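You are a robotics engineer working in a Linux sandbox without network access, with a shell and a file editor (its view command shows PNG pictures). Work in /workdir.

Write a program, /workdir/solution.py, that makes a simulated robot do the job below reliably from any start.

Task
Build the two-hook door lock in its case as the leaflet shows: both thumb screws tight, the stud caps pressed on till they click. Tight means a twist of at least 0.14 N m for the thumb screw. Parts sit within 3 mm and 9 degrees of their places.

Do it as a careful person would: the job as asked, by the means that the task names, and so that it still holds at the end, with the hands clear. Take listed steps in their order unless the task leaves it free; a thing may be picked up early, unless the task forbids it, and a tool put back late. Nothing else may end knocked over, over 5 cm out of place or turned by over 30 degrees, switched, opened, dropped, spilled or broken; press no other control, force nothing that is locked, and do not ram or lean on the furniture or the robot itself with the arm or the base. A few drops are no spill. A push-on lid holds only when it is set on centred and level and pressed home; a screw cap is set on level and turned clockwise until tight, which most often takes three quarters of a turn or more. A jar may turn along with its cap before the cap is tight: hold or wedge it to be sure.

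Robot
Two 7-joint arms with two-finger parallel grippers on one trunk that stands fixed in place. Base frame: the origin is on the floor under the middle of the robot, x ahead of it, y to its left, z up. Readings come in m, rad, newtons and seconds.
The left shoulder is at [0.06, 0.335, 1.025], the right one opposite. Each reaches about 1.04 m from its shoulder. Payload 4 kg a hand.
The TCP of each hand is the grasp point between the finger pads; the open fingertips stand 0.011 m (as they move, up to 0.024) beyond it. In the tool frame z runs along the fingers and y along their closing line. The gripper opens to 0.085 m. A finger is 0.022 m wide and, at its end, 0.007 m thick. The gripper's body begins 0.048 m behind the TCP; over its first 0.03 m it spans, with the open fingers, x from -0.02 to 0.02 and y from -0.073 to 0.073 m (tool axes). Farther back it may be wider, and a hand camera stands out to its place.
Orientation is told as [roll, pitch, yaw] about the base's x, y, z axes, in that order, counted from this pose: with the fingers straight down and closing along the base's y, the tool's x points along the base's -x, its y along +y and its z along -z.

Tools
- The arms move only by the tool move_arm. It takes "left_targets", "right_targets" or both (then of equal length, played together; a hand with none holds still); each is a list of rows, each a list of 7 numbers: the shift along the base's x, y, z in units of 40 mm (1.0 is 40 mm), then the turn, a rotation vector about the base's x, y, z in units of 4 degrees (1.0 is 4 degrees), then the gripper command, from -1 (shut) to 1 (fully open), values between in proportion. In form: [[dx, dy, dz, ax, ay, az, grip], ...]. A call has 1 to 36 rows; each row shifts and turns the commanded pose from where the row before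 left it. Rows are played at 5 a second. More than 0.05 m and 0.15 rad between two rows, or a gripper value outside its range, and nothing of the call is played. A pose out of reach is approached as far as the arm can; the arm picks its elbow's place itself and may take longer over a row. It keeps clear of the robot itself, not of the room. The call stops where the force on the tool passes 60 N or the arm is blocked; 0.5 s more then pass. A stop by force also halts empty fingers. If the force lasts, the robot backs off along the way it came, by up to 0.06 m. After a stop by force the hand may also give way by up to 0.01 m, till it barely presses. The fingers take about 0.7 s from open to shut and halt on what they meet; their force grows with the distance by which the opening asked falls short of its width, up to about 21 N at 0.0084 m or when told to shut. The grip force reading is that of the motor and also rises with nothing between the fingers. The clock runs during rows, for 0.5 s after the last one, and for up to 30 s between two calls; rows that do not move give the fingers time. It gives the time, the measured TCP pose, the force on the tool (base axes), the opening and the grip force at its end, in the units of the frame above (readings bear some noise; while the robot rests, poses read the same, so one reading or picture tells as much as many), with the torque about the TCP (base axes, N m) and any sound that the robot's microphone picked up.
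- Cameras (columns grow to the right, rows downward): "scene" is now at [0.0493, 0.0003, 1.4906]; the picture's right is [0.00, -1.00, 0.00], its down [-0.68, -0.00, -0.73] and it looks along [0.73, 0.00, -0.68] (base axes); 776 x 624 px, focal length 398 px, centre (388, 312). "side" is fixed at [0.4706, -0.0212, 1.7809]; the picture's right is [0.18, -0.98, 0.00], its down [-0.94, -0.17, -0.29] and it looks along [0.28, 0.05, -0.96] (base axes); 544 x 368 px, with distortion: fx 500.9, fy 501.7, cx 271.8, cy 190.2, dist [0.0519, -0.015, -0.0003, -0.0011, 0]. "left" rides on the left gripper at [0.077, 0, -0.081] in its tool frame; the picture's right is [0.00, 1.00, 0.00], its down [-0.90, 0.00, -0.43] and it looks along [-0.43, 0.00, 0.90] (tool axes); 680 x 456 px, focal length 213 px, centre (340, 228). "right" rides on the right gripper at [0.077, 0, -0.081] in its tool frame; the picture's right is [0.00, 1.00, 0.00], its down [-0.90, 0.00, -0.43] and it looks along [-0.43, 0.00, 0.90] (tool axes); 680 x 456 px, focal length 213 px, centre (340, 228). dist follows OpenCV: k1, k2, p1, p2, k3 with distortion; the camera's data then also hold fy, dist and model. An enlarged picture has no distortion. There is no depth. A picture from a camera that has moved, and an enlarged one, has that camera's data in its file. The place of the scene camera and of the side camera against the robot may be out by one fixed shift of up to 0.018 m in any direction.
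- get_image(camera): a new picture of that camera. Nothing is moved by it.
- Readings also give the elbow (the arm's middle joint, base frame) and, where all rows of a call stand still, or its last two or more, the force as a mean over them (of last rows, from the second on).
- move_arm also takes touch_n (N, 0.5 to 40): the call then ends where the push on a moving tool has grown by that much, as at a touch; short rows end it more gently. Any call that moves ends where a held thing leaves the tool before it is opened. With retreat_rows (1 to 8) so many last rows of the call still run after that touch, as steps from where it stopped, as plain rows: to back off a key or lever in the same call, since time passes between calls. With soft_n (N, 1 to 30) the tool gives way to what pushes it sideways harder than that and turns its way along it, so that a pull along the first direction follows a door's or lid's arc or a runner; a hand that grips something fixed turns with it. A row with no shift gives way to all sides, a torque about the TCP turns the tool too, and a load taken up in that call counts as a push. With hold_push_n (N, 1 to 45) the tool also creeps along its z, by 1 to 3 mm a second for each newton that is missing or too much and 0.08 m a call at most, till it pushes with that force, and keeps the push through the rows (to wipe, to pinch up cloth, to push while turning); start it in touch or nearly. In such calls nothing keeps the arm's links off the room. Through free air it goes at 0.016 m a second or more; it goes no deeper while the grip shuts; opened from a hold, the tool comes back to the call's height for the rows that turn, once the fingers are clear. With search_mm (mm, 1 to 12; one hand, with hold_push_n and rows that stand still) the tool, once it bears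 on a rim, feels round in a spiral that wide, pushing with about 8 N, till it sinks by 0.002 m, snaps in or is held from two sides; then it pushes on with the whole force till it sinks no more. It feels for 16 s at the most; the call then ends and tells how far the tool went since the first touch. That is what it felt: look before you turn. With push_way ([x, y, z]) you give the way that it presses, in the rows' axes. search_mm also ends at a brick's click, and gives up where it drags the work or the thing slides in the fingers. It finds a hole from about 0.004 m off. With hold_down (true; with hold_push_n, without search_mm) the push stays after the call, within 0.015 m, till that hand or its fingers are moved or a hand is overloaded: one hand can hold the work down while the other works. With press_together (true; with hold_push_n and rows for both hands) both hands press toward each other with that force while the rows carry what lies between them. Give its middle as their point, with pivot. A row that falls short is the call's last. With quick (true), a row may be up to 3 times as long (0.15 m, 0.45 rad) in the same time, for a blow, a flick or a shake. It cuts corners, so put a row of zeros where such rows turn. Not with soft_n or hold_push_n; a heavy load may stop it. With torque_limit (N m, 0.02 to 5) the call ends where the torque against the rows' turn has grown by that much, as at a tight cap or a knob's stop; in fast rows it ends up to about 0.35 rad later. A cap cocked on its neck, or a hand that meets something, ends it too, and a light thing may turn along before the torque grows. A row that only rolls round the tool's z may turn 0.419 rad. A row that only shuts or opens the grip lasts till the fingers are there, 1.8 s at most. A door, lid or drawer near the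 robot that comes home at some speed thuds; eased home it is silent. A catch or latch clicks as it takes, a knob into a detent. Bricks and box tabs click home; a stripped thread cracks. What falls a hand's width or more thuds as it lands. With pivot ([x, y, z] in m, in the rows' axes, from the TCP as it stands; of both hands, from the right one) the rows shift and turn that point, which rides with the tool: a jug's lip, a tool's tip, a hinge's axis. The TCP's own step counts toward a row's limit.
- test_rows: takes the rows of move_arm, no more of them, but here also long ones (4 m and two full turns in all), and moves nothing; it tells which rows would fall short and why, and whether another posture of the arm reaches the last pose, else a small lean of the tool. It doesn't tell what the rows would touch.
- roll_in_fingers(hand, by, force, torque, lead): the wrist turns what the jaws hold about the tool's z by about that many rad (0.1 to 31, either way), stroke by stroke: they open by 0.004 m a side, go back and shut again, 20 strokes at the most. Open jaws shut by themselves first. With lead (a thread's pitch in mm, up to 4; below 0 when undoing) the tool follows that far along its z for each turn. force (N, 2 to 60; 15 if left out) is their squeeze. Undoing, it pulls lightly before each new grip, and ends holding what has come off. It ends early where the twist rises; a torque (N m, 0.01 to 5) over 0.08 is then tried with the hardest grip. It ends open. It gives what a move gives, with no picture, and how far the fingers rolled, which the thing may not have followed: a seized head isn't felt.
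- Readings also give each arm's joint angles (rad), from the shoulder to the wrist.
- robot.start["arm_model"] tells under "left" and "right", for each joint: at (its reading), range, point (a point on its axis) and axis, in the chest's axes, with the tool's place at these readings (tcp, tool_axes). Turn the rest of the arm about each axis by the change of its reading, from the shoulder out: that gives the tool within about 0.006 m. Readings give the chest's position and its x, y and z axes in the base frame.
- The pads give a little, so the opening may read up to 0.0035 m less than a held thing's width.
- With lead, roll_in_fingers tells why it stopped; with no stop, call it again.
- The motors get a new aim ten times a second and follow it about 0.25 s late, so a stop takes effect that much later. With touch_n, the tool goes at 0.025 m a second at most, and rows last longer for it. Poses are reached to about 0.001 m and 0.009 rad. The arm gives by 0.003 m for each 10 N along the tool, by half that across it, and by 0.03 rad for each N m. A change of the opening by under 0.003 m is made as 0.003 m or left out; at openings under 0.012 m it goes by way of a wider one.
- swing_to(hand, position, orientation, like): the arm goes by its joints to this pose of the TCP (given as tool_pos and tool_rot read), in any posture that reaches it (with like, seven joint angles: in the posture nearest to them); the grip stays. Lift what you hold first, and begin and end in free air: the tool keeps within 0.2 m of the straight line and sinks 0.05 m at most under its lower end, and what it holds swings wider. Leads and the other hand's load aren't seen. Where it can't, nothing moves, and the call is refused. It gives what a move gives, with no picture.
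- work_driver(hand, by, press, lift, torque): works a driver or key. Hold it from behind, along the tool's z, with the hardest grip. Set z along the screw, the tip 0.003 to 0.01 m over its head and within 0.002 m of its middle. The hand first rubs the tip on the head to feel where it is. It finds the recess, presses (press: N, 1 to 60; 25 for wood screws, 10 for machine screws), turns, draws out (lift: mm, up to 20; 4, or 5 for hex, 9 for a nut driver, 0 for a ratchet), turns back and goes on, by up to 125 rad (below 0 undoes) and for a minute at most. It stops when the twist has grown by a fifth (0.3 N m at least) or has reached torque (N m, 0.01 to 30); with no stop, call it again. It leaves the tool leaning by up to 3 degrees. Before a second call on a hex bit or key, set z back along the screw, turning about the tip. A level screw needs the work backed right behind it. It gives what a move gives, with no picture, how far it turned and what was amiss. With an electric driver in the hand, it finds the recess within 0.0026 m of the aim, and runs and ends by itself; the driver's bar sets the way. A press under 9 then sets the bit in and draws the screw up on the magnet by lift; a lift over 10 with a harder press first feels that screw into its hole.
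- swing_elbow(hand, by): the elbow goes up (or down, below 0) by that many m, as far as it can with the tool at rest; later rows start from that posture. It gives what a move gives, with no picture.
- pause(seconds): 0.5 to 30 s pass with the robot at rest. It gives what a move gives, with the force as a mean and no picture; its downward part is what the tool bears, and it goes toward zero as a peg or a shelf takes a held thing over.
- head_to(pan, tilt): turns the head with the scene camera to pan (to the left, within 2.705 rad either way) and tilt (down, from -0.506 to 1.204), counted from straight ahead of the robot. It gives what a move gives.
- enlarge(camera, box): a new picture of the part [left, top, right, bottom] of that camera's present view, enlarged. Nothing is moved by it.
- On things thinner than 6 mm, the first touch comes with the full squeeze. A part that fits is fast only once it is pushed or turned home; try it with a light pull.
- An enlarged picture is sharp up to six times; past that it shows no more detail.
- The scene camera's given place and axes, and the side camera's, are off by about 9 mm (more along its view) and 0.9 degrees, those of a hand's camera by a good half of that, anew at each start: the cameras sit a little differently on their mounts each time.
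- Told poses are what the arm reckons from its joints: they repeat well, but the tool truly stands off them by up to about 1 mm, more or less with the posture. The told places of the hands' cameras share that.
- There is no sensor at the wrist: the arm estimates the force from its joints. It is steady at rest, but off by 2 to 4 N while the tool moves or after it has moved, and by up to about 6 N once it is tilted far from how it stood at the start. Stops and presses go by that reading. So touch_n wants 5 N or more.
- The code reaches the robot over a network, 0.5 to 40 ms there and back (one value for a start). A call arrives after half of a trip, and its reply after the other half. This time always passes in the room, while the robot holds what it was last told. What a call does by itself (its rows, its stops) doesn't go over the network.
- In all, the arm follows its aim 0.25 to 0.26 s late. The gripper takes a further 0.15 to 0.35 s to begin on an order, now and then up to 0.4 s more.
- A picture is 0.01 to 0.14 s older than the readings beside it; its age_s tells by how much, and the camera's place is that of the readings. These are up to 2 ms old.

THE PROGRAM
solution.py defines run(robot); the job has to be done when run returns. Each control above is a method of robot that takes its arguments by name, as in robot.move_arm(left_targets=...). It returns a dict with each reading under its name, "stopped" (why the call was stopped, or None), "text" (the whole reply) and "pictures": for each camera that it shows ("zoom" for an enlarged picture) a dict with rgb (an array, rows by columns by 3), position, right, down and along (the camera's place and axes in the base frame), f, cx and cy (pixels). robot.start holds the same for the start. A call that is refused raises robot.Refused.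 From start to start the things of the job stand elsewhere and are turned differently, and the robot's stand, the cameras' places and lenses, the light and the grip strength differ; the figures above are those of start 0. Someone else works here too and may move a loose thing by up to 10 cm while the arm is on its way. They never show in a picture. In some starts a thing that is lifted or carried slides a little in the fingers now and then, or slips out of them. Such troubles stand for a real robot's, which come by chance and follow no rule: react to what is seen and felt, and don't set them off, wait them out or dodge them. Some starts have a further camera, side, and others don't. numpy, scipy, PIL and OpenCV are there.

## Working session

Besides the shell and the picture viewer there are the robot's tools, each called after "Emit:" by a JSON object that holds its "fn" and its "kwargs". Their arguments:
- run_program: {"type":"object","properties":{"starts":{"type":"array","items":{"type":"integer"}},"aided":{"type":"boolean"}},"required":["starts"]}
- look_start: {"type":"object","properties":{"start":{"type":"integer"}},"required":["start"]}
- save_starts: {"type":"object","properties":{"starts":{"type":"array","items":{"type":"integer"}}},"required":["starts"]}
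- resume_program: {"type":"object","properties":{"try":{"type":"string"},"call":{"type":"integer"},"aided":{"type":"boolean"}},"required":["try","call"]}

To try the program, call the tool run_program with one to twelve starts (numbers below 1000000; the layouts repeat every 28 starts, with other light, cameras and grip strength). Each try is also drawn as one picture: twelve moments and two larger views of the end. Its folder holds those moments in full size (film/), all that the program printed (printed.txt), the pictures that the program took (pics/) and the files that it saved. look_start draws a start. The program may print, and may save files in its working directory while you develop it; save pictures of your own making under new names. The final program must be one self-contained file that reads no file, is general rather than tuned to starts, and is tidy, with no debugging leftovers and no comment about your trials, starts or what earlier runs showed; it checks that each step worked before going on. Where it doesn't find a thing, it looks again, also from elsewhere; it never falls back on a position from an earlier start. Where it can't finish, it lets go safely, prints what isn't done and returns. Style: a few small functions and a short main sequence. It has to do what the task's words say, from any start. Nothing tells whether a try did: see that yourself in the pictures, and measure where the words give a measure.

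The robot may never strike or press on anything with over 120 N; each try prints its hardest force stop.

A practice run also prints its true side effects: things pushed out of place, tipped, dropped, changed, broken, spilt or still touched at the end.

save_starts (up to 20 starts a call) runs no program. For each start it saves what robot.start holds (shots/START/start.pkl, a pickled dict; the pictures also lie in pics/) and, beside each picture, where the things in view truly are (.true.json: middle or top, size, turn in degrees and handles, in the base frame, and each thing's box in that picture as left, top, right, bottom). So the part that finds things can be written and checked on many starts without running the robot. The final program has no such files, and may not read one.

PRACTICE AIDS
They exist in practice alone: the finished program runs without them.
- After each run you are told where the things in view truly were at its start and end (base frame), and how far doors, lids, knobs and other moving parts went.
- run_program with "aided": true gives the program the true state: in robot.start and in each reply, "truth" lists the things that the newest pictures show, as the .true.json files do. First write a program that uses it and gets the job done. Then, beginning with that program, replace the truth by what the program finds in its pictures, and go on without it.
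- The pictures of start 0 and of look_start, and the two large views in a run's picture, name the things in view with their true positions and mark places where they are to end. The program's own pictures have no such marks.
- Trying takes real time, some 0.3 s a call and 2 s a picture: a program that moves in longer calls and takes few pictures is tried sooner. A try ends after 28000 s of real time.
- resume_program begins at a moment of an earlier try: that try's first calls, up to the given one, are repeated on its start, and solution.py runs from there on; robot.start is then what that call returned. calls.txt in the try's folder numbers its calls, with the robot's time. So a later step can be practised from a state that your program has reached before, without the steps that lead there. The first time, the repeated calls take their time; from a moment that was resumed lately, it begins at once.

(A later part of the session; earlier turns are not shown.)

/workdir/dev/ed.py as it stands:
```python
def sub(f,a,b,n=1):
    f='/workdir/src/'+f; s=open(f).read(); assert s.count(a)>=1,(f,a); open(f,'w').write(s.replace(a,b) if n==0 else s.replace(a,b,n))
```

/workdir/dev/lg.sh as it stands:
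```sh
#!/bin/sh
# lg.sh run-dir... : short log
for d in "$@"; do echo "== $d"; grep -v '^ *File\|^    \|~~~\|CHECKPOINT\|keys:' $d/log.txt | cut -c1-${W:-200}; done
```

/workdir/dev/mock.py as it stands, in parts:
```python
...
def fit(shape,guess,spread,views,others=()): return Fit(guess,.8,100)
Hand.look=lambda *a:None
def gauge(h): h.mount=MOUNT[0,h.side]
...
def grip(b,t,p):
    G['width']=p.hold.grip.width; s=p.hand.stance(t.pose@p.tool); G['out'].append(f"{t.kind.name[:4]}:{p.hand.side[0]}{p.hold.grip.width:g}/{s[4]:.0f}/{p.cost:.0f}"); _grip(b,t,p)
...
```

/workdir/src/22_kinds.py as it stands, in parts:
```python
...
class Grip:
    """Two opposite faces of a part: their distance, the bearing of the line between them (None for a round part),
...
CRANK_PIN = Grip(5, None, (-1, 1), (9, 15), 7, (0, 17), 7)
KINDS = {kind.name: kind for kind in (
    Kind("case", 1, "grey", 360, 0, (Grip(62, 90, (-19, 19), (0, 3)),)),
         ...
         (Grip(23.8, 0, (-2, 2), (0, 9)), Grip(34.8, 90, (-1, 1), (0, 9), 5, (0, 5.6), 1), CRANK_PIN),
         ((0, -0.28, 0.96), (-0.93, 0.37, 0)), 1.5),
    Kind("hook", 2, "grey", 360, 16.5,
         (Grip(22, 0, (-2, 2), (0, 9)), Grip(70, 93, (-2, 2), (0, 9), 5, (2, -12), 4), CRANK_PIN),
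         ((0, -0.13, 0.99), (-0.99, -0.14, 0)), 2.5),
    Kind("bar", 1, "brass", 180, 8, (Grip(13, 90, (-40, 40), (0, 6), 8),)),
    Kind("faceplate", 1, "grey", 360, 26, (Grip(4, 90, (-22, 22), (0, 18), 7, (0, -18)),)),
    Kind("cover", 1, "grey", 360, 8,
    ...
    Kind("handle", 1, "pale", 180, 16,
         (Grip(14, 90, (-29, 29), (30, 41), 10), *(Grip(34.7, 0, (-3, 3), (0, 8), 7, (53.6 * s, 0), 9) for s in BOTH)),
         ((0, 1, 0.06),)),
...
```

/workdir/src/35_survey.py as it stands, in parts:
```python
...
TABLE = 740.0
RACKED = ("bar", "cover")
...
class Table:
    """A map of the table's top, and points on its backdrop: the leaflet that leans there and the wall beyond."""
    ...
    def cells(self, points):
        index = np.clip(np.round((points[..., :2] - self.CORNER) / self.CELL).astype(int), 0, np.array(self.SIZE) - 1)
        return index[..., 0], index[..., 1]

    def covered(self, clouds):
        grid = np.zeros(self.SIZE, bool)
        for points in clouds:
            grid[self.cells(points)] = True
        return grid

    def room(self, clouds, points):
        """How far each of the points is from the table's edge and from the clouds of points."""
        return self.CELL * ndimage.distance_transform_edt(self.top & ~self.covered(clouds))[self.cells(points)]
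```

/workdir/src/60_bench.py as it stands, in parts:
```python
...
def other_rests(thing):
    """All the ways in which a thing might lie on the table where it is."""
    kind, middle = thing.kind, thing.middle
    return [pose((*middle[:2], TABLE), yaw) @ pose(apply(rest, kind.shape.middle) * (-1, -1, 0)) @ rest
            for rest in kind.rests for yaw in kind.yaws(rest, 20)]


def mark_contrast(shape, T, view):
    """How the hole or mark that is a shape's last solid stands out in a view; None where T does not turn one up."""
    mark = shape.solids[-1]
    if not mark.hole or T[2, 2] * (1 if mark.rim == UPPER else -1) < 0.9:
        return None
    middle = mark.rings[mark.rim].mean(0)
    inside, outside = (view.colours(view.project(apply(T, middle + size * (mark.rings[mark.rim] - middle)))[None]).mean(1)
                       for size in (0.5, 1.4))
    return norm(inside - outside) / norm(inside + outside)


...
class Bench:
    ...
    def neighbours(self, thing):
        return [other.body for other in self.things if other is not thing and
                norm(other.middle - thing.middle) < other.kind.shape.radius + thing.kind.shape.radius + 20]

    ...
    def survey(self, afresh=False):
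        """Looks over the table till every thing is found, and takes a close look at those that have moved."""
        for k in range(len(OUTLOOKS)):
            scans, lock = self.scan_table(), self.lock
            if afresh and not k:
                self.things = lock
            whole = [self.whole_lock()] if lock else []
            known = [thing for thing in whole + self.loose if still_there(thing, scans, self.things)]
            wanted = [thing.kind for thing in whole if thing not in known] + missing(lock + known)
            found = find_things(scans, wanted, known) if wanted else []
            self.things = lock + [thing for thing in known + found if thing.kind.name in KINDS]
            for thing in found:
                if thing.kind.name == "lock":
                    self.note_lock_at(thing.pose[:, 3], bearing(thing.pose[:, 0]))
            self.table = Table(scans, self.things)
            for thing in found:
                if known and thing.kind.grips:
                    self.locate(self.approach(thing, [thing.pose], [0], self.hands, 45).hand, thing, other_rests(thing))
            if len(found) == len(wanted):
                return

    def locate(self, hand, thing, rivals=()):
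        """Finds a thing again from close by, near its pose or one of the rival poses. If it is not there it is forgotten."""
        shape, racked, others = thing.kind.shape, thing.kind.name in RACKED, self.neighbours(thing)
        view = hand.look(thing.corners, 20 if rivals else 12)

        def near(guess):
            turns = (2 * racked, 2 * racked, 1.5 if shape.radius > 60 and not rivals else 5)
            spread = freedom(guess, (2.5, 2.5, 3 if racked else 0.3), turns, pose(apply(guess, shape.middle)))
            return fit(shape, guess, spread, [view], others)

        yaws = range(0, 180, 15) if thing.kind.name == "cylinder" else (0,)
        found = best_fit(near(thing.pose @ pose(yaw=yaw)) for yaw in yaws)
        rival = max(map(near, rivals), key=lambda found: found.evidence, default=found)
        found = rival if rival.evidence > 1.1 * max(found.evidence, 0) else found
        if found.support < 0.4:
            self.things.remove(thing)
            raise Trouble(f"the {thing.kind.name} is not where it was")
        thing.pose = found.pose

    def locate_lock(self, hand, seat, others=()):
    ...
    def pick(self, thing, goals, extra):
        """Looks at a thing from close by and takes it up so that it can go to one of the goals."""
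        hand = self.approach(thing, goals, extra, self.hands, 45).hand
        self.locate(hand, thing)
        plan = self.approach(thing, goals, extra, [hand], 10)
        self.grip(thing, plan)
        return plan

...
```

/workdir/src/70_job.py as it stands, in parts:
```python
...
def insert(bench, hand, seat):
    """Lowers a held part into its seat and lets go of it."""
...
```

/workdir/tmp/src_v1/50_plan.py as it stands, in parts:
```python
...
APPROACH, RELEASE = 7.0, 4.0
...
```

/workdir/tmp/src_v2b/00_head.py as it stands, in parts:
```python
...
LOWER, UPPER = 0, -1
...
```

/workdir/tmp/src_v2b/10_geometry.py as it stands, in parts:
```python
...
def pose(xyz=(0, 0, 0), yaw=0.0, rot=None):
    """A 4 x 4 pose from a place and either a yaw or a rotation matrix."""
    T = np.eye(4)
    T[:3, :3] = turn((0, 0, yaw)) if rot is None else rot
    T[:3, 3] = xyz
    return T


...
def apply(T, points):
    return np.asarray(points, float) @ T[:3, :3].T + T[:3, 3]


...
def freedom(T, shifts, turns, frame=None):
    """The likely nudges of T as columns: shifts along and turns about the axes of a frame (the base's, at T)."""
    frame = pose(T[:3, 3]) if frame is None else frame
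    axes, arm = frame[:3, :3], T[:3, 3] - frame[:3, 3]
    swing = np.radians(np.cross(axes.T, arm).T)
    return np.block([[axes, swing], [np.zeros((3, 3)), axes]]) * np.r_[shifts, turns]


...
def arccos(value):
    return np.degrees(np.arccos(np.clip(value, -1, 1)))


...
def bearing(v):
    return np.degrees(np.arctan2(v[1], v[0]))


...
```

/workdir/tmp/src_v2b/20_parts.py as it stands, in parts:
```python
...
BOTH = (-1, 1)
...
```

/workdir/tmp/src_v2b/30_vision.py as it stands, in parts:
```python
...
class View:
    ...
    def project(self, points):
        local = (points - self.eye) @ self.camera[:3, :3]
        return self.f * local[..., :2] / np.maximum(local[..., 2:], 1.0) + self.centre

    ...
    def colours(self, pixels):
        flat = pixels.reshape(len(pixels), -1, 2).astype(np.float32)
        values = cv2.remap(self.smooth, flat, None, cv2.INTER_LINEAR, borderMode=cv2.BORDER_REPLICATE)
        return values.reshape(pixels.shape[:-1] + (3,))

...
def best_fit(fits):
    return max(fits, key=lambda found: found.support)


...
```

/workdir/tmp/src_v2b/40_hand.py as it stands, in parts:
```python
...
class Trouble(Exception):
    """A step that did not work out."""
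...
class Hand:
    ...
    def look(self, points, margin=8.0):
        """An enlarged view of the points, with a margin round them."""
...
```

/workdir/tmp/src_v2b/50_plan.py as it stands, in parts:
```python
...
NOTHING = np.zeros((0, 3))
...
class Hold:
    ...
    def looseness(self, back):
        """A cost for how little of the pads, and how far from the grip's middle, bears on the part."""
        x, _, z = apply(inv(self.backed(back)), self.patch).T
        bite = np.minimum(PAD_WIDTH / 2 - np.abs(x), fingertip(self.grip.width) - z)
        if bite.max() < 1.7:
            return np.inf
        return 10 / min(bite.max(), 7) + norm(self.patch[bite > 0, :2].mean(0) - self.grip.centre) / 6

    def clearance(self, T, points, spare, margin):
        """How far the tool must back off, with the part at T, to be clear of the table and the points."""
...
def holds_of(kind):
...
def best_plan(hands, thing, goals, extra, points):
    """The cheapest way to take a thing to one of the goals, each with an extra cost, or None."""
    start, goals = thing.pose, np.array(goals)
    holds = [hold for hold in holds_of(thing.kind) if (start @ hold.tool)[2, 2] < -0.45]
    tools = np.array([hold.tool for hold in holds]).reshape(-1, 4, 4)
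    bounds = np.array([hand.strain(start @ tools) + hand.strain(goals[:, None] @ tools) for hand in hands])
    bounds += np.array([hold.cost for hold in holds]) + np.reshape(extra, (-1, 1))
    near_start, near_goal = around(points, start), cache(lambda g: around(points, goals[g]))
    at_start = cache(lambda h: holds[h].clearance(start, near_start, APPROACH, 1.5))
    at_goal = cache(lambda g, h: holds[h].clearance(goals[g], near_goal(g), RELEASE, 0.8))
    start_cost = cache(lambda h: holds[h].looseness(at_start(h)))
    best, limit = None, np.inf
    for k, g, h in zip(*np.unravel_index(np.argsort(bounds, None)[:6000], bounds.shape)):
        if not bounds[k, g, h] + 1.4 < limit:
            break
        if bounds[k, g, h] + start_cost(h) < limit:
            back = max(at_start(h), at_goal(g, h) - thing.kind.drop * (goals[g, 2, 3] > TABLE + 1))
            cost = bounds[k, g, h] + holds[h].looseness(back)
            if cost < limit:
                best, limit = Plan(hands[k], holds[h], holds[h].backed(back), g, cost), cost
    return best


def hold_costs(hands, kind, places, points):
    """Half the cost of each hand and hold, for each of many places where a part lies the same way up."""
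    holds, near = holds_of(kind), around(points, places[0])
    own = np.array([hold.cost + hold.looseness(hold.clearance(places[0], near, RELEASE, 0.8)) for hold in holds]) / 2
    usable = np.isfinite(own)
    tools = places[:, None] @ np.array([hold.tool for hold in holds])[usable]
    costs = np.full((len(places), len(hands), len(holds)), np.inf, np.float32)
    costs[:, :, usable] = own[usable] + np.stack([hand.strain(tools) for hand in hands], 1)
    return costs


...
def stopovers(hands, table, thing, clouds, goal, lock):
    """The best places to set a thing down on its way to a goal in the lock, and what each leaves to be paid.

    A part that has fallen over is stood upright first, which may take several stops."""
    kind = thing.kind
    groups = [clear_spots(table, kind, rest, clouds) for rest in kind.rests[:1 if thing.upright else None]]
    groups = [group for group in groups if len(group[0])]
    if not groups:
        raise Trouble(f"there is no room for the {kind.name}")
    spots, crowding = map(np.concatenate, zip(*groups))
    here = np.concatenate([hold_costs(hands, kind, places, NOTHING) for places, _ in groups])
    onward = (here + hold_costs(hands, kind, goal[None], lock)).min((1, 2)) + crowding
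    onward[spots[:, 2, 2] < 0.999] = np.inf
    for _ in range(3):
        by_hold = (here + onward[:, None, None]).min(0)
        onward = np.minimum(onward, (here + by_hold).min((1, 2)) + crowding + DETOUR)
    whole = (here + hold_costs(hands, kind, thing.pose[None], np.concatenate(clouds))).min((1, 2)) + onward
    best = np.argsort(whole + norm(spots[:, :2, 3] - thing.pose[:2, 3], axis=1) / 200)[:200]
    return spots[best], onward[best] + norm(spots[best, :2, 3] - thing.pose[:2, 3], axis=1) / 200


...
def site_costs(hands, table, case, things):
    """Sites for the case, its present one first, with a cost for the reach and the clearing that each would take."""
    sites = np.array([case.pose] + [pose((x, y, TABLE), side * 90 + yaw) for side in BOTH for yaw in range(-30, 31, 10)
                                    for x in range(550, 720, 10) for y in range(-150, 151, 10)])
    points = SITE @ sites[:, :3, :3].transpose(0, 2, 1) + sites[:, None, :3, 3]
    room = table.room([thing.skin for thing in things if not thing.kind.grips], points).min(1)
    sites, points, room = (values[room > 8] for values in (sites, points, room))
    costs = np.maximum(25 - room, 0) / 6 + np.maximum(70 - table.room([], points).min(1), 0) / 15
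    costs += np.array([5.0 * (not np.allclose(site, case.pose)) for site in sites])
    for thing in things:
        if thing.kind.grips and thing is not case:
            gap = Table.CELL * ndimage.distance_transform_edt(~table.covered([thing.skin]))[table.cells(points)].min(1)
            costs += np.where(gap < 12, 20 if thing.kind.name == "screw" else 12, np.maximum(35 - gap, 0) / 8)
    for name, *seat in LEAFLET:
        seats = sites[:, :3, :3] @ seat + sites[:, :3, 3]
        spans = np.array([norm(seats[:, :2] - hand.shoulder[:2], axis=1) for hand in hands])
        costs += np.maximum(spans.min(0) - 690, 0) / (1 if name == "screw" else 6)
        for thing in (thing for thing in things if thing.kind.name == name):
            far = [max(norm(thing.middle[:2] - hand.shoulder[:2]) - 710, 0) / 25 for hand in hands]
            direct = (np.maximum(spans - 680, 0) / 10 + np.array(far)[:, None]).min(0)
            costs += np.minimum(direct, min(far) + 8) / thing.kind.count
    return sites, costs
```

```bash
cd /workdir/dev && python - <<'EOF'
from ed import sub
sub('60_bench.py','''def mark_contrast(shape, T, view):
    """How the hole or mark that is a shape's last solid stands out in a view; None where T does not turn one up."""
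    mark = shape.solids[-1]
    if not mark.hole or T[2, 2] * (1 if mark.rim == UPPER else -1) < 0.9:
        return None
    middle = mark.rings[mark.rim].mean(0)
    inside, outside = (view.colours(view.project(apply(T, middle + size * (mark.rings[mark.rim] - middle)))[None]).mean(1)
                       for size in (0.5, 1.4))
    return norm(inside - outside) / norm(inside + outside)
''','''def credit(shape, found, view):
    """The evidence for a fit. Where it turns up a hole or mark (a shape's last solid), the view has to show that."""
    mark = shape.solids[-1]
    if not mark.hole or found.pose[2, 2] * (1 if mark.rim == UPPER else -1) < 0.9:
        return found.evidence
    rim = apply(found.pose, mark.rings[mark.rim])
    inside, outside = (np.median(view.colours(view.project(rim + by * (rim - rim.mean(0)))[None]), 1) for by in (-0.5, 0.3))
    return found.evidence * (1.6 if norm(inside - outside) > 0.2 * norm(inside + outside) else 0.5)
''')
sub('60_bench.py','''    def locate(self, hand, thing, rivals=()):
        """Finds a thing again from close by, near its pose or one of the rival poses. If it is not there it is forgotten."""
        shape, racked, others = thing.kind.shape, thing.kind.name in RACKED, self.neighbours(thing)
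        view = hand.look(thing.corners, 20 if rivals else 12)

        def near(guess):
            turns = (2 * racked, 2 * racked, 1.5 if shape.radius > 60 and not rivals else 5)
            spread = freedom(guess, (2.5, 2.5, 3 if racked else 0.3), turns, pose(apply(guess, shape.middle)))
            return fit(shape, guess, spread, [view], others)

        yaws = range(0, 180, 15) if thing.kind.name == "cylinder" else (0,)
        found = best_fit(near(thing.pose @ pose(yaw=yaw)) for yaw in yaws)
        rival = max(map(near, rivals), key=lambda found: found.evidence, default=found)
        found = rival if rival.evidence > 1.1 * max(found.evidence, 0) else found
        if found.support < 0.4:
            self.things.remove(thing)
            raise Trouble(f"the {thing.kind.name} is not where it was")
        thing.pose = found.pose
''','''    def locate(self, hand, thing, fallen):
        """Finds a thing again from close by, however it lies if it may have fallen. If it is not there it is forgotten."""
        shape, racked, others = thing.kind.shape, thing.kind.name in RACKED, self.neighbours(thing)
        view = hand.look(thing.corners, 20 if fallen else 12)

        def near(guess):
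            turns = (2 * racked, 2 * racked, 1.5 if shape.radius > 60 and not fallen else 5)
            spread = freedom(guess, (2.5, 2.5, 3 if racked else 0.3), turns, pose(apply(guess, shape.middle)))
            return fit(shape, guess, spread, [view], others)

        yaws = range(0, 180, 15) if thing.kind.name == "cylinder" else (0,)
        found = best_fit(near(thing.pose @ pose(yaw=yaw)) for yaw in yaws)
        if fallen or found.support < 0.5:
            rival = max(map(near, other_rests(thing)), key=lambda rival: credit(shape, rival, view))
            found = rival if credit(shape, rival, view) > 1.1 * max(credit(shape, found, view), 0) else found
        if found.support < 0.4:
            self.things.remove(thing)
            raise Trouble(f"the {thing.kind.name} is not where it was")
        off_rack = racked and found.pose[2, 3] < TABLE + 3.5
        thing.pose = pose((*found.pose[:2, 3], TABLE), bearing(found.pose[:, 0])) if off_rack else found.pose
''')
sub('60_bench.py','self.hands, 45).hand, thing, other_rests(thing))','self.hands, 45).hand, thing, fallen=True)')
sub('60_bench.py','''        self.locate(hand, thing)
''','''        self.locate(hand, thing, fallen=not thing.upright)
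''')
# table gap
sub('35_survey.py','''    def room(self, clouds, points):
        """How far each of the points is from the table's edge and from the clouds of points."""
        return self.CELL * ndimage.distance_transform_edt(self.top & ~self.covered(clouds))[self.cells(points)]''','''    def room(self, clouds, points, edge=True):
        """How far each of the points is from the clouds of points and, unless told not, from the table's edge."""
        free = (self.top | (not edge)) & ~self.covered(clouds)
        return self.CELL * ndimage.distance_transform_edt(free)[self.cells(points)]''')
sub('50_plan.py','''gap = Table.CELL * ndimage.distance_transform_edt(~table.covered([thing.skin]))[table.cells(points)].min(1)''','''gap = table.room([thing.skin], points, edge=False).min(1)''')
sub('50_plan.py','''    here = np.concatenate([hold_costs(hands, kind, places, NOTHING) for places, _ in groups])
''','''    here = np.concatenate([hold_costs(hands, kind, places, NOTHING) for places, _ in groups])
    palms = np.einsum("sij,hj->shi", spots, [hold.tool @ (0, 0, -90, 1) for hold in holds_of(kind)])
    here += 8 * ((palms[..., 2] < TABLE + 75) & (table.room([*clouds, table.backdrop], palms, edge=False) < 65))[:, None]
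''')
sub('22_kinds.py','''*(Grip(34.7, 0, (-3, 3), (0, 8), 7, (53.6 * s, 0), 9) for s in BOTH)),''','''*(Grip(11.5, 0, (-6, 6), (9, 28), 8, (41 * s, 0), 9) for s in BOTH)),''')
sub('22_kinds.py','''((0, -0.28, 0.96), (-0.93, 0.37, 0)), 1.5)''','''((0, -0.28, 0.96), (-0.93, 0.37, 0), TOPPLING), 1.5)''')
sub('22_kinds.py','''((0, -0.13, 0.99), (-0.99, -0.14, 0)), 2.5)''','''((0, -0.13, 0.99), (-0.99, -0.14, 0), TOPPLING), 2.5)''')
sub('22_kinds.py','''KINDS = {kind''','''# A flat part that lies on its back is stood on its edge, leaning so that it comes down the right way up.
TOPPLING = (0, -0.9, -0.44)
KINDS = {kind''')
sub('22_kinds.py','''(Grip(4, 90, (-22, 22), (0, 18), 7, (0, -18)),)),''','''
         (Grip(4, 90, (-22, 22), (0, 18), 7, (0, -18)), *(Grip(20, 0, (-10, 10), (0, 12), 8, (92 * s, -2), 15) for s in BOTH)),
         (-Y,)),''')
EOF
sed -i 's/360, 26, $/360, 26,/' ../src/22_kinds.py
cd .. && (python dev/t_fall.py 1 hub hook faceplate handle > tmp/f1.txt 2>&1 & python dev/mock.py 1 2 3 6 8 > tmp/m1.txt 2>&1; wait; cat tmp/f1.txt tmp/m1.txt)
```

```text
hub 1 [ 640. -410.]  no hand can take the hub there  3s 
hub 1 [730. 190.]  no hand can take the hub there  2s 
hub 2 [550. 430.] NOEXAM no hand can take the hub there  2s 
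hub 2 [ 640. -380.] NOEXAM no hand can take the hub there  2s 
hub 3 [ 640. -380.]  ok hub:r23.8/-14/11>TABLE hub:r34.8/0/4 4s {('hook', 0), ('hook', 'hub')}
hub 3 [700.  10.]  ok hub:r5/-28/19>TABLE hub:l34.8/0/4 5s {('hook', 3), ('hook', 'hub')}
hook 1 [760. 130.]  no hand can take the hook there  3s 
hook 1 [610. 400.]  no hand can take the hook there  2s 
hook 2 [550. 250.]  no hand can take the hook there  2s 
hook 2 [730.  70.]  no hand can take the hook there  2s 
hook 3 [610. 340.]  ok hook:l22/-34/9>TABLE hook:l22/0/2 4s {('plunger', 4)}
hook 3 [760. -20.]  ok hook:r22/16/21>TABLE(lying) hook:l22/-34/9>TABLE hook:l22/0/2 8s {('plunger', 1)}
Traceback (most recent call last):
  File "/workdir/dev/t_fall.py", line 19, in <module>
    try: fit_part(b,*LEAFLET[idx]); res='ok'
         ~~~~~~~~^^^^^^^^^^^^^^^^^
  File "/workdir/src/70_job.py", line 110, in fit_part
    thing, plan = fetch(bench, kind, [place_of(bench, kind, seat) for seat in seats])
                  ~~~~~^^^^^^^^^^^^^^^^^^^^^^^^^^^^^^^^^^^^^^^^^^^^^^^^^^^^^^^^^^^^^^
  File "/workdir/src/70_job.py", line 60, in fetch
    bench.shift(thing, spots, extra)
    ~~~~~~~~~~~^^^^^^^^^^^^^^^^^^^^^
  File "/workdir/src/60_bench.py", line 245, in shift
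    plan = self.pick(thing, spots, extra)
  File "/workdir/src/60_bench.py", line 222, in pick
    self.locate(hand, thing, fallen=not thing.upright)
    ~~~~~~~~~~~^^^^^^^^^^^^^^^^^^^^^^^^^^^^^^^^^^^^^^^
  File "/workdir/src/60_bench.py", line 162, in locate
    rival = max(map(near, other_rests(thing)), key=lambda rival: credit(shape, rival, view))
  File "/workdir/src/60_bench.py", line 162, in <lambda>
    rival = max(map(near, other_rests(thing)), key=lambda rival: credit(shape, rival, view))
                                                                 ~~~~~~^^^^^^^^^^^^^^^^^^^^
  File "/workdir/src/60_bench.py", line 34, in credit
    inside, outside = (np.median(view.colours(view.project(rim + by * (rim - rim.mean(0)))[None]), 1) for by in (-0.5, 0.3))
    ^^^^^^^^^^^^^^^
  File "/workdir/src/60_bench.py", line 34, in <genexpr>
    inside, outside = (np.median(view.colours(view.project(rim + by * (rim - rim.mean(0)))[None]), 1) for by in (-0.5, 0.3))
                                 ^^^^^^^^^^^^
AttributeError: 'NoneType' object has no attribute 'colours'
The lock is built.
1 site [550.  50.] 90 guid:r8/0/4>TABLE face:r4/0/8>TABLE case:r62/0/4>TABLE plun:l12/0/2 dete:l16/0/1 guid:r18/0/2 guid:l18/-20/7 hub:l34.8/0/3 hook:l22/0/2 hook:l5/0/9 bar:l13/-0/2 face:r4/0/1 cove:l58/-30/10 scre:r19.8/0/1 scre:l19.8/0/1 back:r48/0/2 spin:r8/10/3 leve:r19/0/1 cyli:r17/-20/4 hand:r14/0/1 cap:r14/0/1 cap:r14/10/3 robot 802s cpu 33s {('faceplate', 3), ('plunger', 4), ('case', 3), ('stand', 'spindle'), ('case', 'screw')}
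The lock is built.
2 site [ 700. -150.] 90 case:r62/0/4>TABLE plun:r12/0/2 dete:r16/0/1 guid:r18/0/2 guid:r18/0/2 hub:r34.8/0/3 hook:r22/0/2 hook:l5/10/12 bar:r13/20/6 face:r4/0/1 cove:l58/3/10>TABLE cove:r58/0/4 scre:r19.8/0/1 scre:r19.8/10/4 back:r48/0/1 spin:r8/10/3 leve:r19/0/1 cyli:r17/20/4 hand:r14/0/1 cap:r14/0/2 cap:r14/-10/4 robot 740s cpu 27s {('case', 'screw'), ('case', 0), ('plunger', 4), ('stand', 'spindle')}
The lock is built.
3 site [600.   0.] 100 hook:l22/0/4>TABLE case:l62/0/4>TABLE plun:l12/0/2 dete:l16/0/1 guid:l18/0/2 guid:l18/0/2 hub:l34.8/-10/6 hook:l22/0/2 hook:l5/0/9 bar:l13/0/2 face:l4/0/1 cove:l58/-17/7 scre:r19.8/0/1 scre:r19.8/0/1 back:r48/0/1 spin:r8/10/3 leve:r19/0/1 cyli:r17/0/1 hand:r14/0/2 cap:r14/0/1 cap:r14/-20/7 robot 714s cpu 23s {('case', 'screw'), ('faceplate', 3), ('stand', 'spindle'), ('plunger', 1)}
The lock is built.
6 site [ 693.8 -199.9] -88 plun:r12/0/2 dete:l16/40/11 guid:r18/0/2 guid:r18/20/7 hub:r34.8/0/6 hook:r22/0/2 hook:r5/-20/12 bar:r13/-9/5 face:r4/0/1 cove:r58/40/10 scre:r19.8/0/1 scre:r19.8/0/2 back:r48/0/1 spin:r8/10/3 leve:r40.5/20/9>TABLE leve:r19/0/1 cyli:r17/0/1 hand:r14/10/3 cap:r14/0/1 cap:r14/10/3 robot 659s cpu 27s {('faceplate', 3), ('case', 0), ('stand', 'spindle'), ('plunger', 1), ('case', 'screw')}
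The lock is built.
8 site [ 660. -130.] 70 case:r62/0/4>TABLE plun:r42/10/8 dete:r16/0/1 guid:r18/0/2 guid:l18/0/5>TABLE guid:r18/0/3 hub:r34.8/0/3 hook:r22/0/2 hook:l5/10/10 bar:r13/30/7 face:r4/0/1 cove:l6/50/20 scre:r19.8/0/1 scre:r19.8/-10/3 back:r48/0/1 spin:r8/10/3 leve:r37.4982/40/23>TABLE leve:r19/0/1 cyli:r17/0/1 hand:r14/0/2 cap:r14/20/4 cap:r14/20/4 robot 760s cpu 30s {('case', 'screw'), ('case', 0), ('plunger', 4), ('stand', 'spindle')}
```

```bash
cd /workdir && for s in 1 2 8; do W=170 dev/lg.sh runs/015_start$s | sed -n '/STEP 8 /,/STEP 11/p' | grep -v "   fit\|reach"; done; grep -h "picked . *[a-z]* 5 \|picked .* 34.8" runs/0*/log.txt | cut -c1-150
```

```text
485s c262 o40 STEP 8 fit_part hub
485s c262 o40 PICK hub [722.   97.3 740. ] [  -0.    -0.  -178.9]
496s c269 o41   picked left 34.8 open 34.8 cost 3.2 stance [716.  92. 803. 181.   0.   0.] goal [554.3  50.7 743. ] [ 0.   0.  89.6]
514s c280 o43    touch hub [-0.1 -0.1  1.2 -0.2 -0.2  0.1] level -0.1
515s c281 o43    pressed True [-0.2 -0.1  1.  -0.5 -0.2  0.1] [-2.2, 2.1, 10.9]
520s c286 o45   VERIFY hub 0.70 [-0.4 -0.2  0.7  0.6 -0.3  0.4] level [-0.  -0.3  0.3]
520s c286 o45 STEP 9 fit_part hook
520s c286 o45 PICK hook [634.5  90.5 740. ] [ 0.   0.  36.3]
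533s c294 o46   picked left 22 open 22.0 cost 1.6 stance [634.  91. 804. 126.   0.  -0.] goal [553.6  -7.5 743. ] [ 0.   0.  89.5]
545s c301 o48    touch hook [-0.4 -0.4  0.2  0.   0.  -0.1] level -0.1
545s c301 o48    pressed True [-0.4 -0.4  0.2  0.   0.  -0.1] [-1.7, -0.3, 1.1]
549s c305 o50   VERIFY hook 0.72 [-0.4 -0.4  0.4 -0.1 -0.2 -0.2] level [-0.4 -0.2 -0.2]
549s c305 o50 STEP 10 fit_part hook
549s c305 o50 PICK hook [519.7 239.5 740. ] [ 0.   0.  54.2]
567s c315 o51   picked left 22 open 22.0 cost 2.4 stance [520. 239. 805. 144.   0.   0.] goal [554.5 108.9 743. ] [ 0.   0.  89.6]
580s c323 o53    touch hook [ 0.   0.3  3.2 -0.3 -0.2 -0.2] level 0.0
581s c324 o53    pressed False [ 0.1  0.2  2.7 -0.4  0.4 -0.4] [-4.3, 2.6, 11.9]
590s c331 o55    touch hook [-0.3 -0.2  2.9  0.2 -0.1  0.1] level -0.3
591s c332 o55    pressed False [-0.1 -0.4  2.4  0.1  0.3  0.1] [-4.0, 2.7, 11.8]
604s c342 o57    touch hook [ 0.4  0.4  3.1  0.3 -0.   0.1] level -0.1
605s c343 o57    pressed False [0.5 0.3 2.6 0.2 0.3 0. ] [-2.8, 2.5, 11.0]
614s c350 o59    touch hook [ 0.3 -0.5  2.9 -0.4 -0.1  0.1] level -0.3
615s c351 o59    pressed False [ 0.4 -0.7  2.5 -0.5  0.3  0. ] [-4.1, 3.4, 11.2]
630s c363 o61    touch hook [ 0.4  0.   3.1 -0.2 -0.1 -0.1] level -0.2
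632s c364 o61    pressed False [ 0.5 -0.1  2.7 -0.3  0.1 -0.1] [-4.6, 4.1, 12.7]
645s c374 o63    touch hook [-0.5 -0.3  2.7 -0.1 -0.1  0.3] level -0.2
646s c375 o63    pressed False [-0.2 -0.5  2.  -0.2  0.3  0.2] [-4.6, 2.4, 11.7]
649s c377 o63 TROUBLE the hook does not go in
649s c377 o63   SETDOWN hook [670. 100. 740.] [0. 0. 0.]
690s c410 o64 SURVEY wanted ['hook'] found [('hook', '[671.4 100.3 740. ] [0.  0.  0.1]')]
707s c415 o65 PICK hook [670.2 100.  740.2] [ 0.  0. -0.]
732s c424 o66   picked left 22 open 22.0 cost 2.4 stance [670. 100. 805.  90.   0.  -0.] goal [554.7 108.5 743. ] [ 0.   0.  89.5]
751s c435 o68    touch hook [ 0.6  0.2  3.2  0.1  0.2 -0.1] level 0.1
752s c436 o68    pressed False [ 0.8 -0.3  2.4  0.1  0.7 -0.1] [-4.1, 2.5, 11.1]
767s c448 o70    touch hook [-0.1 -0.1  3.1  0.2 -0.1 -0. ] level -0.2
769s c449 o70    pressed False [ 0.  -0.4  2.7 -0.1  0.3 -0.1] [-5.2, 1.6, 11.7]
777s c456 o72    touch hook [0.  0.6 3.  0.  0.4 0.2] level -0.2
779s c457 o72    pressed False [0.  0.5 2.7 0.2 0.3 0.1] [-7.3, 3.8, 11.7]
789s c465 o74    touch hook [ 0.2 -0.7  3.   0.1  0.  -0.5] level -0.4
790s c466 o74    pressed False [ 0.3 -0.7  2.5 -0.3  0.4 -0.5] [-2.1, 3.0, 11.8]
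800s c474 o76    touch hook [ 0.7 -0.1  3.1 -0.1 -0.  -0. ] level -0.3
802s c475 o76    pressed False [ 0.8 -0.2  2.7 -0.1  0.1  0.1] [-3.5, 4.6, 10.6]
810s c482 o78    touch hook [-0.6 -0.3  2.8  0.  -0.3 -0. ] level -0.3
812s c483 o78    pressed False [-0.5 -0.2  2.4 -0.   0.1 -0.1] [-2.7, 1.8, 10.3]
814s c485 o78 TROUBLE the hook does not go in
814s c485 o78   SETDOWN hook [670. 100. 740.] [0. 0. 0.]
849s c516 o79 SURVEY wanted ['hook'] found [('hook', '[670.8  99.6 740. ] [0.  0.  0.2]')]
865s c521 o80 PICK hook [670.1  99.9 740.1] [0. 0. 0.]
890s c530 o81   picked left 22 open 22.0 cost 2.4 stance [670. 100. 806.  90.   0.  -0.] goal [554.8 108.4 743. ] [ 0.   0.  89.6]
903s c537 o83    touch hook [ 0.4 -0.2  3.1 -0.  -0.   0. ] level 0.2
904s c538 o83    pressed False [ 0.5 -0.2  2.1 -0.1  0.4  0. ] [-3.1, 4.6, 11.1]
913s c545 o85    touch hook [ 0.2 -0.1  2.4  0.   0.  -0.1] level -0.3
915s c546 o85    pressed False [ 0.2 -0.4  1.9 -0.2  0.4 -0.3] [-4.3, 1.5, 10.4]
926s c555 o87    touch hook [ 0.3  0.6  2.8  0.1  0.  -0.2] level -0.2
928s c556 o87    pressed False [ 0.3  0.4  2.3 -0.   0.5 -0.3] [-4.2, 1.1, 10.9]
938s c564 o89    touch hook [ 0.5 -0.4  2.6 -0.1  0.3 -0.3] level -0.1
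939s c565 o89    pressed False [ 0.6 -0.9  2.1 -0.4  0.8 -0.4] [-4.2, 3.4, 10.0]
948s c572 o91    touch hook [ 0.9 -0.1  3.  -0.4  0.3 -0.2] level -0.2
949s c573 o91    pressed False [ 1.  -0.2  2.5 -0.3  0.5 -0.3] [-4.8, 4.2, 11.0]
959s c581 o93    touch hook [-0.6  0.1  2.7  0.1 -0.   0.3] level -0.1
960s c582 o93    pressed True [-0.5 -0.2  1.8  0.1  0.4  0.3] [-4.9, 2.6, 12.4]
966s c587 o95   VERIFY hook 0.74 [ 0.   0.2  0.3  0.  -0.1  1. ] level [0.  0.4 1. ]
966s c587 o95 STEP 11 fit_part bar
330s c185 o24 STEP 8 fit_part hub
330s c185 o24 PICK hub [ 613.6 -149.3  740. ] [ 0.   0.  48.2]
346s c194 o25   picked right 34.8 open 34.9 cost 3.0 stance [ 608. -144.  803. -130.    0.   -0.] goal [ 705.3 -150.5  743. ] [ 0.  0. 90.]
356s c201 o27    touch hub [-0.2 -0.1 -0.  -0.5 -0.1  0.1] level -0.9
356s c201 o27    pressed True [-0.2 -0.1 -0.  -0.5 -0.1  0.1] [1.6, 0.5, 1.4]
360s c205 o29   VERIFY hub 0.72 [ 0.4 -0.2  0.3  0.4  0.4  0.2] level [ 0.2 -0.2  0.4]
360s c205 o29 STEP 9 fit_part hook
360s c205 o29 PICK hook [638.   58.3 740. ] [  -0.    -0.  -171.7]
371s c212 o30   picked right 22 open 22.1 cost 1.7 stance [636.  59. 803. -82.  -0.   0.] goal [ 705.7 -208.4  743. ] [ 0.  0. 90.]
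385s c219 o32    touch hook [-0.1 -0.1  0.1 -0.2 -0.2 -0.3] level -0.8
385s c219 o32    pressed True [-0.1 -0.1  0.1 -0.2 -0.2 -0.3] [1.9, 0.7, 0.6]
388s c223 o34   VERIFY hook 0.73 [-0.1 -0.4  0.5  0.1 -0.2 -0.2] level [-0.1 -0.3 -0.2]
388s c223 o34 STEP 10 fit_part hook
388s c223 o34 PICK hook [639.5 216.8 740. ] [  -0.    -0.  -170.9]
408s c233 o35   picked left 22 open 22.1 cost 5.3 stance [639. 209. 804.  99. -20.  -0.] goal [705.6 -92.3 743. ] [ 0.   0.  89.7]
423s c241 o37    touch hook [ 0.  -0.   1.7  0.1  0.1  0.2] level -0.7
425s c242 o37    pressed True [ 0.   0.1  1.2 -0.1  0.5  0.3] [-5.3, 1.8, 11.4]
430s c247 o39   VERIFY hook 0.72 [-0.1  0.5  0.2  0.3  0.1  0.1] level [-0.1  0.4  0.1]
430s c247 o39 STEP 11 fit_part bar
1006s c599 o83 STEP 8 fit_part hub
1006s c599 o83 PICK hub [619.3 -63.8 740.2] [ 0.   0.  36.1]
1021s c608 o84   picked right 34.8 open 34.8 cost 3.0 stance [ 617.  -59.  803. -143.   -0.    0.] goal [ 669.2 -150.5  743. ] [ 0.   0.  71.7]
1033s c616 o86    touch hub [ 0.1 -0.4  2.5  0.3  0.1  0.1] level -0.1
1034s c617 o86    pressed True [ 0.1 -0.4  0.7 -0.3  0.1 -0. ] [-3.4, -1.8, 10.9]
1039s c622 o88   VERIFY hub 0.72 [ 0.3 -0.2 -0.1  0.   0.6 -0.3] level [ 0.4 -0.2 -0.4]
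1039s c622 o88 STEP 9 fit_part hook
1039s c622 o88 PICK hook [505.6  33.1 740.2] [  0.    0.  176.5]
1051s c629 o89   picked right 22 open 21.8 cost 1.6 stance [506.  33. 803. -94.  -0.   0.] goal [ 651.1 -205.2  743. ] [ 0.   0.  71.7]
1067s c638 o91    touch hook [-0.3 -0.1  0.2  0.1  0.  -0.1] level -0.3
1067s c638 o91    pressed True [-0.3 -0.1  0.2  0.1  0.  -0.1] [-0.3, -0.5, 0.6]
1070s c642 o93   VERIFY hook 0.73 [-0.3 -0.3  0.2 -0.  -0.2 -0.1] level [-0.3 -0.3 -0.1]
1070s c642 o93 STEP 10 fit_part hook
1070s c642 o93 PICK hook [638.  102.9 740.3] [  0.    0.  -61.5]
1096s c654 o94   picked left 22 open 21.8 cost 3.9 stance [647. 108. 804.  29.  10.   0.] goal [687.3 -95.2 743. ] [ 0.   0.  71.7]
1113s c661 o96    touch hook [-0.2 -0.6  3.3  0.2  0.3 -0.2] level 0.1
1115s c662 o96    pressed False [ 0.  -0.5  2.5 -0.2  0.6 -0.3] [-2.6, 3.2, 10.6]
1126s c671 o98    touch hook [-0.7 -0.1  2.7 -0.1  0.2 -0. ] level 0.2
1127s c672 o98    pressed False [-0.4 -0.5  2.1 -0.2  0.4 -0. ] [-4.5, 3.0, 10.5]
1137s c680 o100    touch hook [ 0.3  0.6  2.4  0.1  0.4 -0. ] level 0.1
1138s c681 o100    pressed True [ 0.3  0.5  1.8 -0.1  0.8  0. ] [-3.1, 3.7, 11.0]
1144s c686 o102   VERIFY hook 0.78 [-0.1  0.2  0.1  0.2 -0.5 -0.2] level [-0.2  0.2 -0.2]
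1144s c686 o102 STEP 11 fit_part bar
422s c232 o28   picked left 34.8 open 34.8 cost 3.2 stance [714.  93. 803. 181.   0.   0.] goal [549.4  49.4 743. ] [ 0.   0.  87.5]
288s c154 o23   picked right 34.8 open 34.9 cost 3.0 stance [ 607. -144.  803. -131.    0.   -0.] goal [ 704.2 -146.   743. ] [ 0.   0.  89.4]
472s c269 o32   picked left 34.8 open 34.8 cost 6.0 stance [791. 189. 803. 323. -10.  -0.] goal [604.7   0.7 743. ] [  0.    0.  100.6]
304s c175 o25   picked left 34.8 open 34.8 cost 3.5 stance [525. 303. 803.  79.  -1.   0.] goal [ 545.5 -130.2  743. ] [ -0.   -0.  -90.2]
496s c269 o41   picked left 34.8 open 34.8 cost 3.2 stance [716.  92. 803. 181.   0.   0.] goal [554.3  50.7 743. ] [ 0.   0.  89.6]
346s c194 o25   picked right 34.8 open 34.9 cost 3.0 stance [ 608. -144.  803. -130.    0.   -0.] goal [ 705.3 -150.5  743. ] [ 0.  0. 90.]
408s c257 o45   picked right 5 open 4.7 cost 12.3 stance [ 774.  -86.  812. -170.   20.   -0.] goal [ 692.4 -258.1  743. ] [  0.    0.  -87.7]
1021s c608 o84   picked right 34.8 open 34.8 cost 3.0 stance [ 617.  -59.  803. -143.   -0.    0.] goal [ 669.2 -150.5  743. ] [ 0.   0.  71.7]
```

```bash
cd /workdir && sed -i 's/near_goal(g), RELEASE, 0.8))/near_goal(g), RELEASE, 0.5))/; s/near, RELEASE, 0.8))/near, RELEASE, 0.5))/' src/50_plan.py && sed -i 's/^Hand.look=lambda \*a:None/Hand.look=lambda *a:None\ncredit=lambda s,f,v:f.evidence/' dev/mock.py && cat > dev/t_holds.py <<'EOF'
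import sys; sys.path.insert(0,'/workdir/dev')
from lib import *
for name in sys.argv[1:]:
    kind=KINDS[name]; H=holds_of(kind); R=[pose((600,0,TABLE))@r for r in kind.rests]
    C=np.array([[h.looseness(h.clearance(r,NOTHING,RELEASE,.5)) for r in R] for h in H])
    tilt=np.array([[arccos(-(r@h.tool)[2,2]) for r in R] for h in H])
    print(name,len(H),'usable per rest',np.isfinite(C).sum(0))
    for i in range(len(R)):
        for j in range(i):
            c=np.maximum(C[:,i],C[:,j])+np.array([h.cost for h in H])+((tilt[:,[i,j]]/42)**2+tilt[:,[i,j]]/20).sum(1)+99*(tilt[:,[i,j]].max(1)>61.9); k=c.argmin()
            print('  ',i,j,np.isfinite(c).sum(),f'{c[k]:.1f}',H[k].grip.width,tilt[k,[i,j]].round(),C[k,[i,j]].round(1)) if np.isfinite(c[k]) else print('  ',i,j,'-')
EOF
python dev/t_holds.py hub hook handle faceplate screw spindle cap cylinder guide detent lever plunger
```

```text
hub 612 usable per rest [325  80   0 160]
   1 0 -
   2 0 -
   2 1 -
   3 0 105 6.3 23.8 [34. 30.] [1.5 1.7]
   3 1 -
   3 2 -
hook 604 usable per rest [319  95  52 189]
   1 0 -
   2 0 -
   2 1 -
   3 0 128 6.3 22 [34. 30.] [1.4 1.7]
   3 1 2 109.5 22 [46. 63.] [1.4 1.4]
   3 2 -
handle 90 usable per rest [76  7]
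   1 0 2 21.2 11.5 [33. 60.] [4.6 4.6]
faceplate 266 usable per rest [138 132]
   1 0 16 23.8 20 [30. 60.] [1.5 1.5]
screw 1086 usable per rest [396  56 264 116]
   1 0 8 8.5 19.8 [30. 60.] [1.4 1.4]
   2 0 -
   2 1 2 9.8 19.8 [60. 30.] [2.4 2.5]
   3 0 66 5.2 19.8 [27. 30.] [1.4 1.4]
   3 1 37 3.4 19.8 [13. 20.] [1.4 1.4]
   3 2 -
spindle 210 usable per rest [136  49]
   1 0 6 9.2 8 [30. 60.] [2.2 1.4]
cap 1086 usable per rest [264  46 300]
   1 0 -
   2 0 -
   2 1 1 11.4 14 [30. 60.] [4.2 1.9]
cylinder 1086 usable per rest [360  56 372]
   1 0 6 8.6 17 [60. 30.] [1.6 1.4]
   2 0 -
   2 1 5 8.6 17 [60. 30.] [1.4 1.6]
guide 1110 usable per rest [432  62  46]
   1 0 8 9.0 8 [60. 30.] [2.  1.8]
   2 0 1 11.7 18 [60. 30.] [2.2 4.3]
   2 1 -
detent 1578 usable per rest [392  60  62 424]
   1 0 5 9.4 18 [30. 60.] [2.1 1.7]
   2 0 6 9.1 16 [60. 30.] [2.1 1.8]
   2 1 -
   3 0 -
   3 1 5 9.4 18 [60. 30.] [1.7 2.1]
   3 2 6 9.1 16 [30. 60.] [1.8 2.1]
lever 1236 usable per rest [298  83  83 346]
   1 0 2 14.7 40.5 [60. 30.] [5.5 2.6]
   2 0 2 14.7 40.5 [60. 30.] [5.5 2.6]
   2 1 -
   3 0 -
   3 1 3 21.4 39.74116167295331 [30. 60.] [1.8 2.2]
   3 2 3 21.4 39.74116167295332 [30. 60.] [1.8 2.2]
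plunger 474 usable per rest [196  46]
   1 0 -
```

```bash
cd /workdir && W=170 dev/lg.sh runs/015_start1 | sed -n '/STEP 23 /,$p' | grep -v "   fit"; W=170 dev/lg.sh runs/015_start8 | sed -n '/STEP 19 /,/STEP 20/p' | grep -v "   fit"
```

```text
2634s c1257 o195 STEP 23 fit_part cap
2634s c1257 o195 PICK cap [ 760.5 -106.2  740.1] [ 0.   0.  15.1]
2652s c1264 o196    reach True level -0.4->-0.8 gap 2.1 off [-0.5 -0.   0.4 -0.1 -0.  -0.2]
2655s c1266 o196   picked right 14 open 14.0 cost 2.7 stance [ 758. -109.  803. -135.   10.    0.] goal [532.9 112.6 781. ] [ 0.   0.  59.3]
2657s c1267 o196   text: move_arm stopped in row 8 (right hand): the held thing left the tool; the commanded pose is now the measured one
2657s c1267 o196 TROUBLE the cap slipped out of the fingers
2684s c1293 o196 SURVEY wanted ['cap'] found [('cap', '[657.4 -60.6 740. ] [ 0.   0.  -0.2]')]
2688s c1295 o197 PICK cap [655.6 -53.4 747. ] [ 62.   73.7 -62. ]
2708s c1302 o198    reach True level 0.0->-1.9 gap 0.8 off [ 0.7 -0.7  0.3  0.2 -0.1 -0.1]
2710s c1303 o198   text: move_arm stopped in row 3 (right hand): the held thing left the tool; the commanded pose is now the measured one
2710s c1303 o198 TROUBLE the fingers did not close on the cap
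2738s c1329 o198 SURVEY wanted ['cap'] found [('cap', '[660.5 -40.9 747. ] [ 101.9   40.6 -101.9]')]
2743s c1331 o199 PICK cap [660.7 -41.9 747.1] [ 107.    34.2 -107. ]
2770s c1339 o200    reach True level 0.0->-2.0 gap 0.8 off [-0.2  1.   0.2  0.1  0.   0.2]
2771s c1340 o200   text: move_arm stopped in row 3 (left hand): the held thing left the tool; the commanded pose is now the measured one
2771s c1340 o200 TROUBLE the fingers did not close on the cap
2796s c1365 o200 SURVEY wanted ['cap', 'rack', 'stand'] found [('rack', '[760.4 231.6 740. ] [ 0.   0.  91.5]'), ('cap', '[667.4 -45.3 747. ] [ 119.3   15.6 -119.3]'), ('
2802s c1367 o201 PICK cap [668.  -46.3 747.1] [ 120.    14.5 -120. ]
2812s c1373 o202    reach True level 0.0->-0.2 gap 1.0 off [ 0.3 -0.4  0.1  0.  -0.1  0.3]
2816s c1375 o202   picked right 14 open 13.6 cost 21.2 stance [ 663.  -47.  801. -166.   -0.   -0.] goal [670. -50. 747.] [-110.4   29.6  110.4]
2816s c1375 o202   SETDOWN cap [670. -50. 747.] [-110.4   29.6  110.4]
2830s c1383 o203 PICK cap [670.9 -50.2 747. ] [-110.4   29.6  110.4]
2865s c1393 o204    reach True level -0.2->-0.4 gap 0.8 off [-0.6  0.6  0.1  0.1  0.1 -0.1]
2868s c1395 o204   picked right 14 open 13.6 cost 21.2 stance [ 666.  -48.  800. -210.   -0.    0.] goal [670. -50. 747.] [-69.3  69.3  69.3]
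2868s c1395 o204   SETDOWN cap [670. -50. 747.] [-69.3  69.3  69.3]
2883s c1403 o205 PICK cap [670.2 -51.1 747. ] [-69.3  69.3  69.3]
2914s c1413 o206    reach True level 0.0->-1.7 gap 0.7 off [ 0.4  0.4  0.1 -0.1 -0.1  0.3]
2916s c1414 o206 TROUBLE the fingers did not close on the cap
2945s c1441 o206 SURVEY wanted ['cap'] found [('cap', '[ 670.9 -111.7  747. ] [-125.2    4.4  125.2]')]
2950s c1443 o207 PICK cap [ 670.7 -112.1  747.1] [-125.2    4.5  125.2]
2977s c1452 o208    reach True level 0.0->-1.9 gap 0.7 off [ 0.3 -0.5  0.4  0.1  0.1  0.2]
2980s c1454 o208   picked right 14 open 13.6 cost 18.0 stance [ 649. -111.  802.   -4.  -30.    0.] goal [ 670. -110.  740.] [ 0.  0. 90.]
2980s c1454 o208   SETDOWN cap [ 670. -110.  740.] [ 0.  0. 90.]
2990s c1457 o208   ELBOW [0.2299, 0.3252, 1.4101] [0.4179, -0.5421, 1.0867]
2992s c1459 o209   ELBOW [0.2299, 0.3252, 1.4101] [0.4229, -0.54, 1.0607]
2995s c1460 o209   ELBOW [0.2299, 0.3252, 1.4101] [0.4241, -0.5401, 1.0489]
2996s c1461 o209   ELBOW [0.2299, 0.3252, 1.4101] [0.4241, -0.5388, 1.0511]
2998s c1462 o209   ELBOW [0.2299, 0.3252, 1.4101] [0.419, -0.5419, 1.0828]
2998s c1462 o209 PICK cap [ 670.6 -110.7  740. ] [ 0.  0. 90.]
3018s c1468 o210    reach False level -1.9->-1.9 gap 1.2 off [ 0.5  0.6 -2.8 -0.  -0.1  0.1]
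3018s c1468 o210 TROUBLE the fingers did not close on the cap
3046s c1494 o210 SURVEY wanted ['cap'] found [('cap', '[ 670.7 -110.5  740. ] [ 0.  0. -0.]')]
3050s c1496 o211 PICK cap [ 670.6 -110.   740.1] [ 0.   0.  20.1]
3058s c1501 o212    reach True level 0.0->-0.2 gap 1.4 off [ 0.3 -0.1 -0.2  0.   0.1  0.1]
3062s c1503 o212   picked right 14 open 14.0 cost 1.6 stance [ 670. -111.  802. -130.   -0.   -0.] goal [532.9 112.6 781. ] [  -0.    -0.  -120.7]
3079s c1510 o214    touch cap [ 0.2 -0.2  2.5  0.1 -0.2  0.2] level -0.2
3081s c1511 o214   text: move_arm heard: snap
3081s c1511 o214    pressed True [ 1.6  0.1 -4.5 -0.1 -0.4  0.4] [-8.4, -5.7, 25.9]
3086s c1516 o216   VERIFY cap 0.87 [ 0.6 -0.3  0.8 -0.  -0.  -0. ] level [ 1.1 -0.3 -0. ]
3086s c1516 o216 STEP 24 withdraw
3100s c1519 o216 END real 5651 cpu 156
1997s c914 o147 STEP 19 fit_part lever
1997s c914 o147 PICK lever [ 908.4 -417.7  756.1] [ 101.1 -148.9   -0. ]
1997s c914 o147 TROUBLE no hand can take the lever there
2020s c938 o147 PICK lever [ 908.4 -417.7  756.1] [ 101.1 -148.9   -0. ]
2020s c938 o147 TROUBLE no hand can take the lever there
2047s c964 o147 SURVEY wanted ['lever'] found [('lever', '[ 466.2 -221.9  749.4] [62.7 73.1 62.1]')]
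2054s c966 o148 TROUBLE the lever is not where it was
2072s c989 o148 SURVEY wanted 7 found 7
2136s c1007 o153 PICK lever [ 908.9 -417.8  740.1] [  -0.    -0.  -111.7]
2152s c1014 o154    reach True level 0.0->-2.2 gap 1.6 off [-0.3 -0.4 -0.8  0.1  0.2 -0.2]
2154s c1015 o154 TROUBLE the fingers did not close on the lever
2174s c1039 o154 SURVEY wanted ['lever'] found []
2199s c1065 o154 SURVEY wanted ['lever'] found []
2215s c1087 o154 SURVEY wanted ['lever'] found [('lever', '[ 935.6 -425.2  740. ] [  -0.    -0.  -174.6]')]
2221s c1089 o155 PICK lever [ 933.8 -425.5  740.1] [  -0.    -0.  -174.7]
2233s c1094 o156    reach True level 0.0->-2.1 gap 1.0 off [-0.1  0.4 -0.1 -0.1  0.  -0.1]
2236s c1096 o156   picked right 19 open 18.9 cost 9.4 stance [ 922. -426.  801. -175.   30.    0.] goal [ 700. -440.  740.] [  0.   0. 120.]
2236s c1096 o156   SETDOWN lever [ 700. -440.  740.] [  0.   0. 120.]
2254s c1104 o157 PICK lever [ 700.2 -439.6  740. ] [  0.   0. 120.]
2285s c1113 o158    reach True level -2.1->-0.3 gap 1.1 off [-0.5 -0.2 -0.1  0.1 -0.1 -0.4]
2288s c1115 o158   picked right 19 open 18.9 cost 1.4 stance [ 699. -439.  801. -240.    0.   -0.] goal [ 669.3 -150.3  773. ] [ 0.   0.  71.3]
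2306s c1125 o160    touch lever [ 0.  -0.2  0.3  0.   0.   0. ] level -0.7
2306s c1125 o160    pressed True [ 0.  -0.2  0.3  0.   0.   0. ] [1.4, 0.3, 1.5]
2309s c1129 o162   VERIFY lever 0.80 [ 0.1 -0.3  0.3  0.2 -0.1 -0.4] level [ 0.2 -0.3 -0.5]
2309s c1129 o162 STEP 20 fit_part cylinder
```

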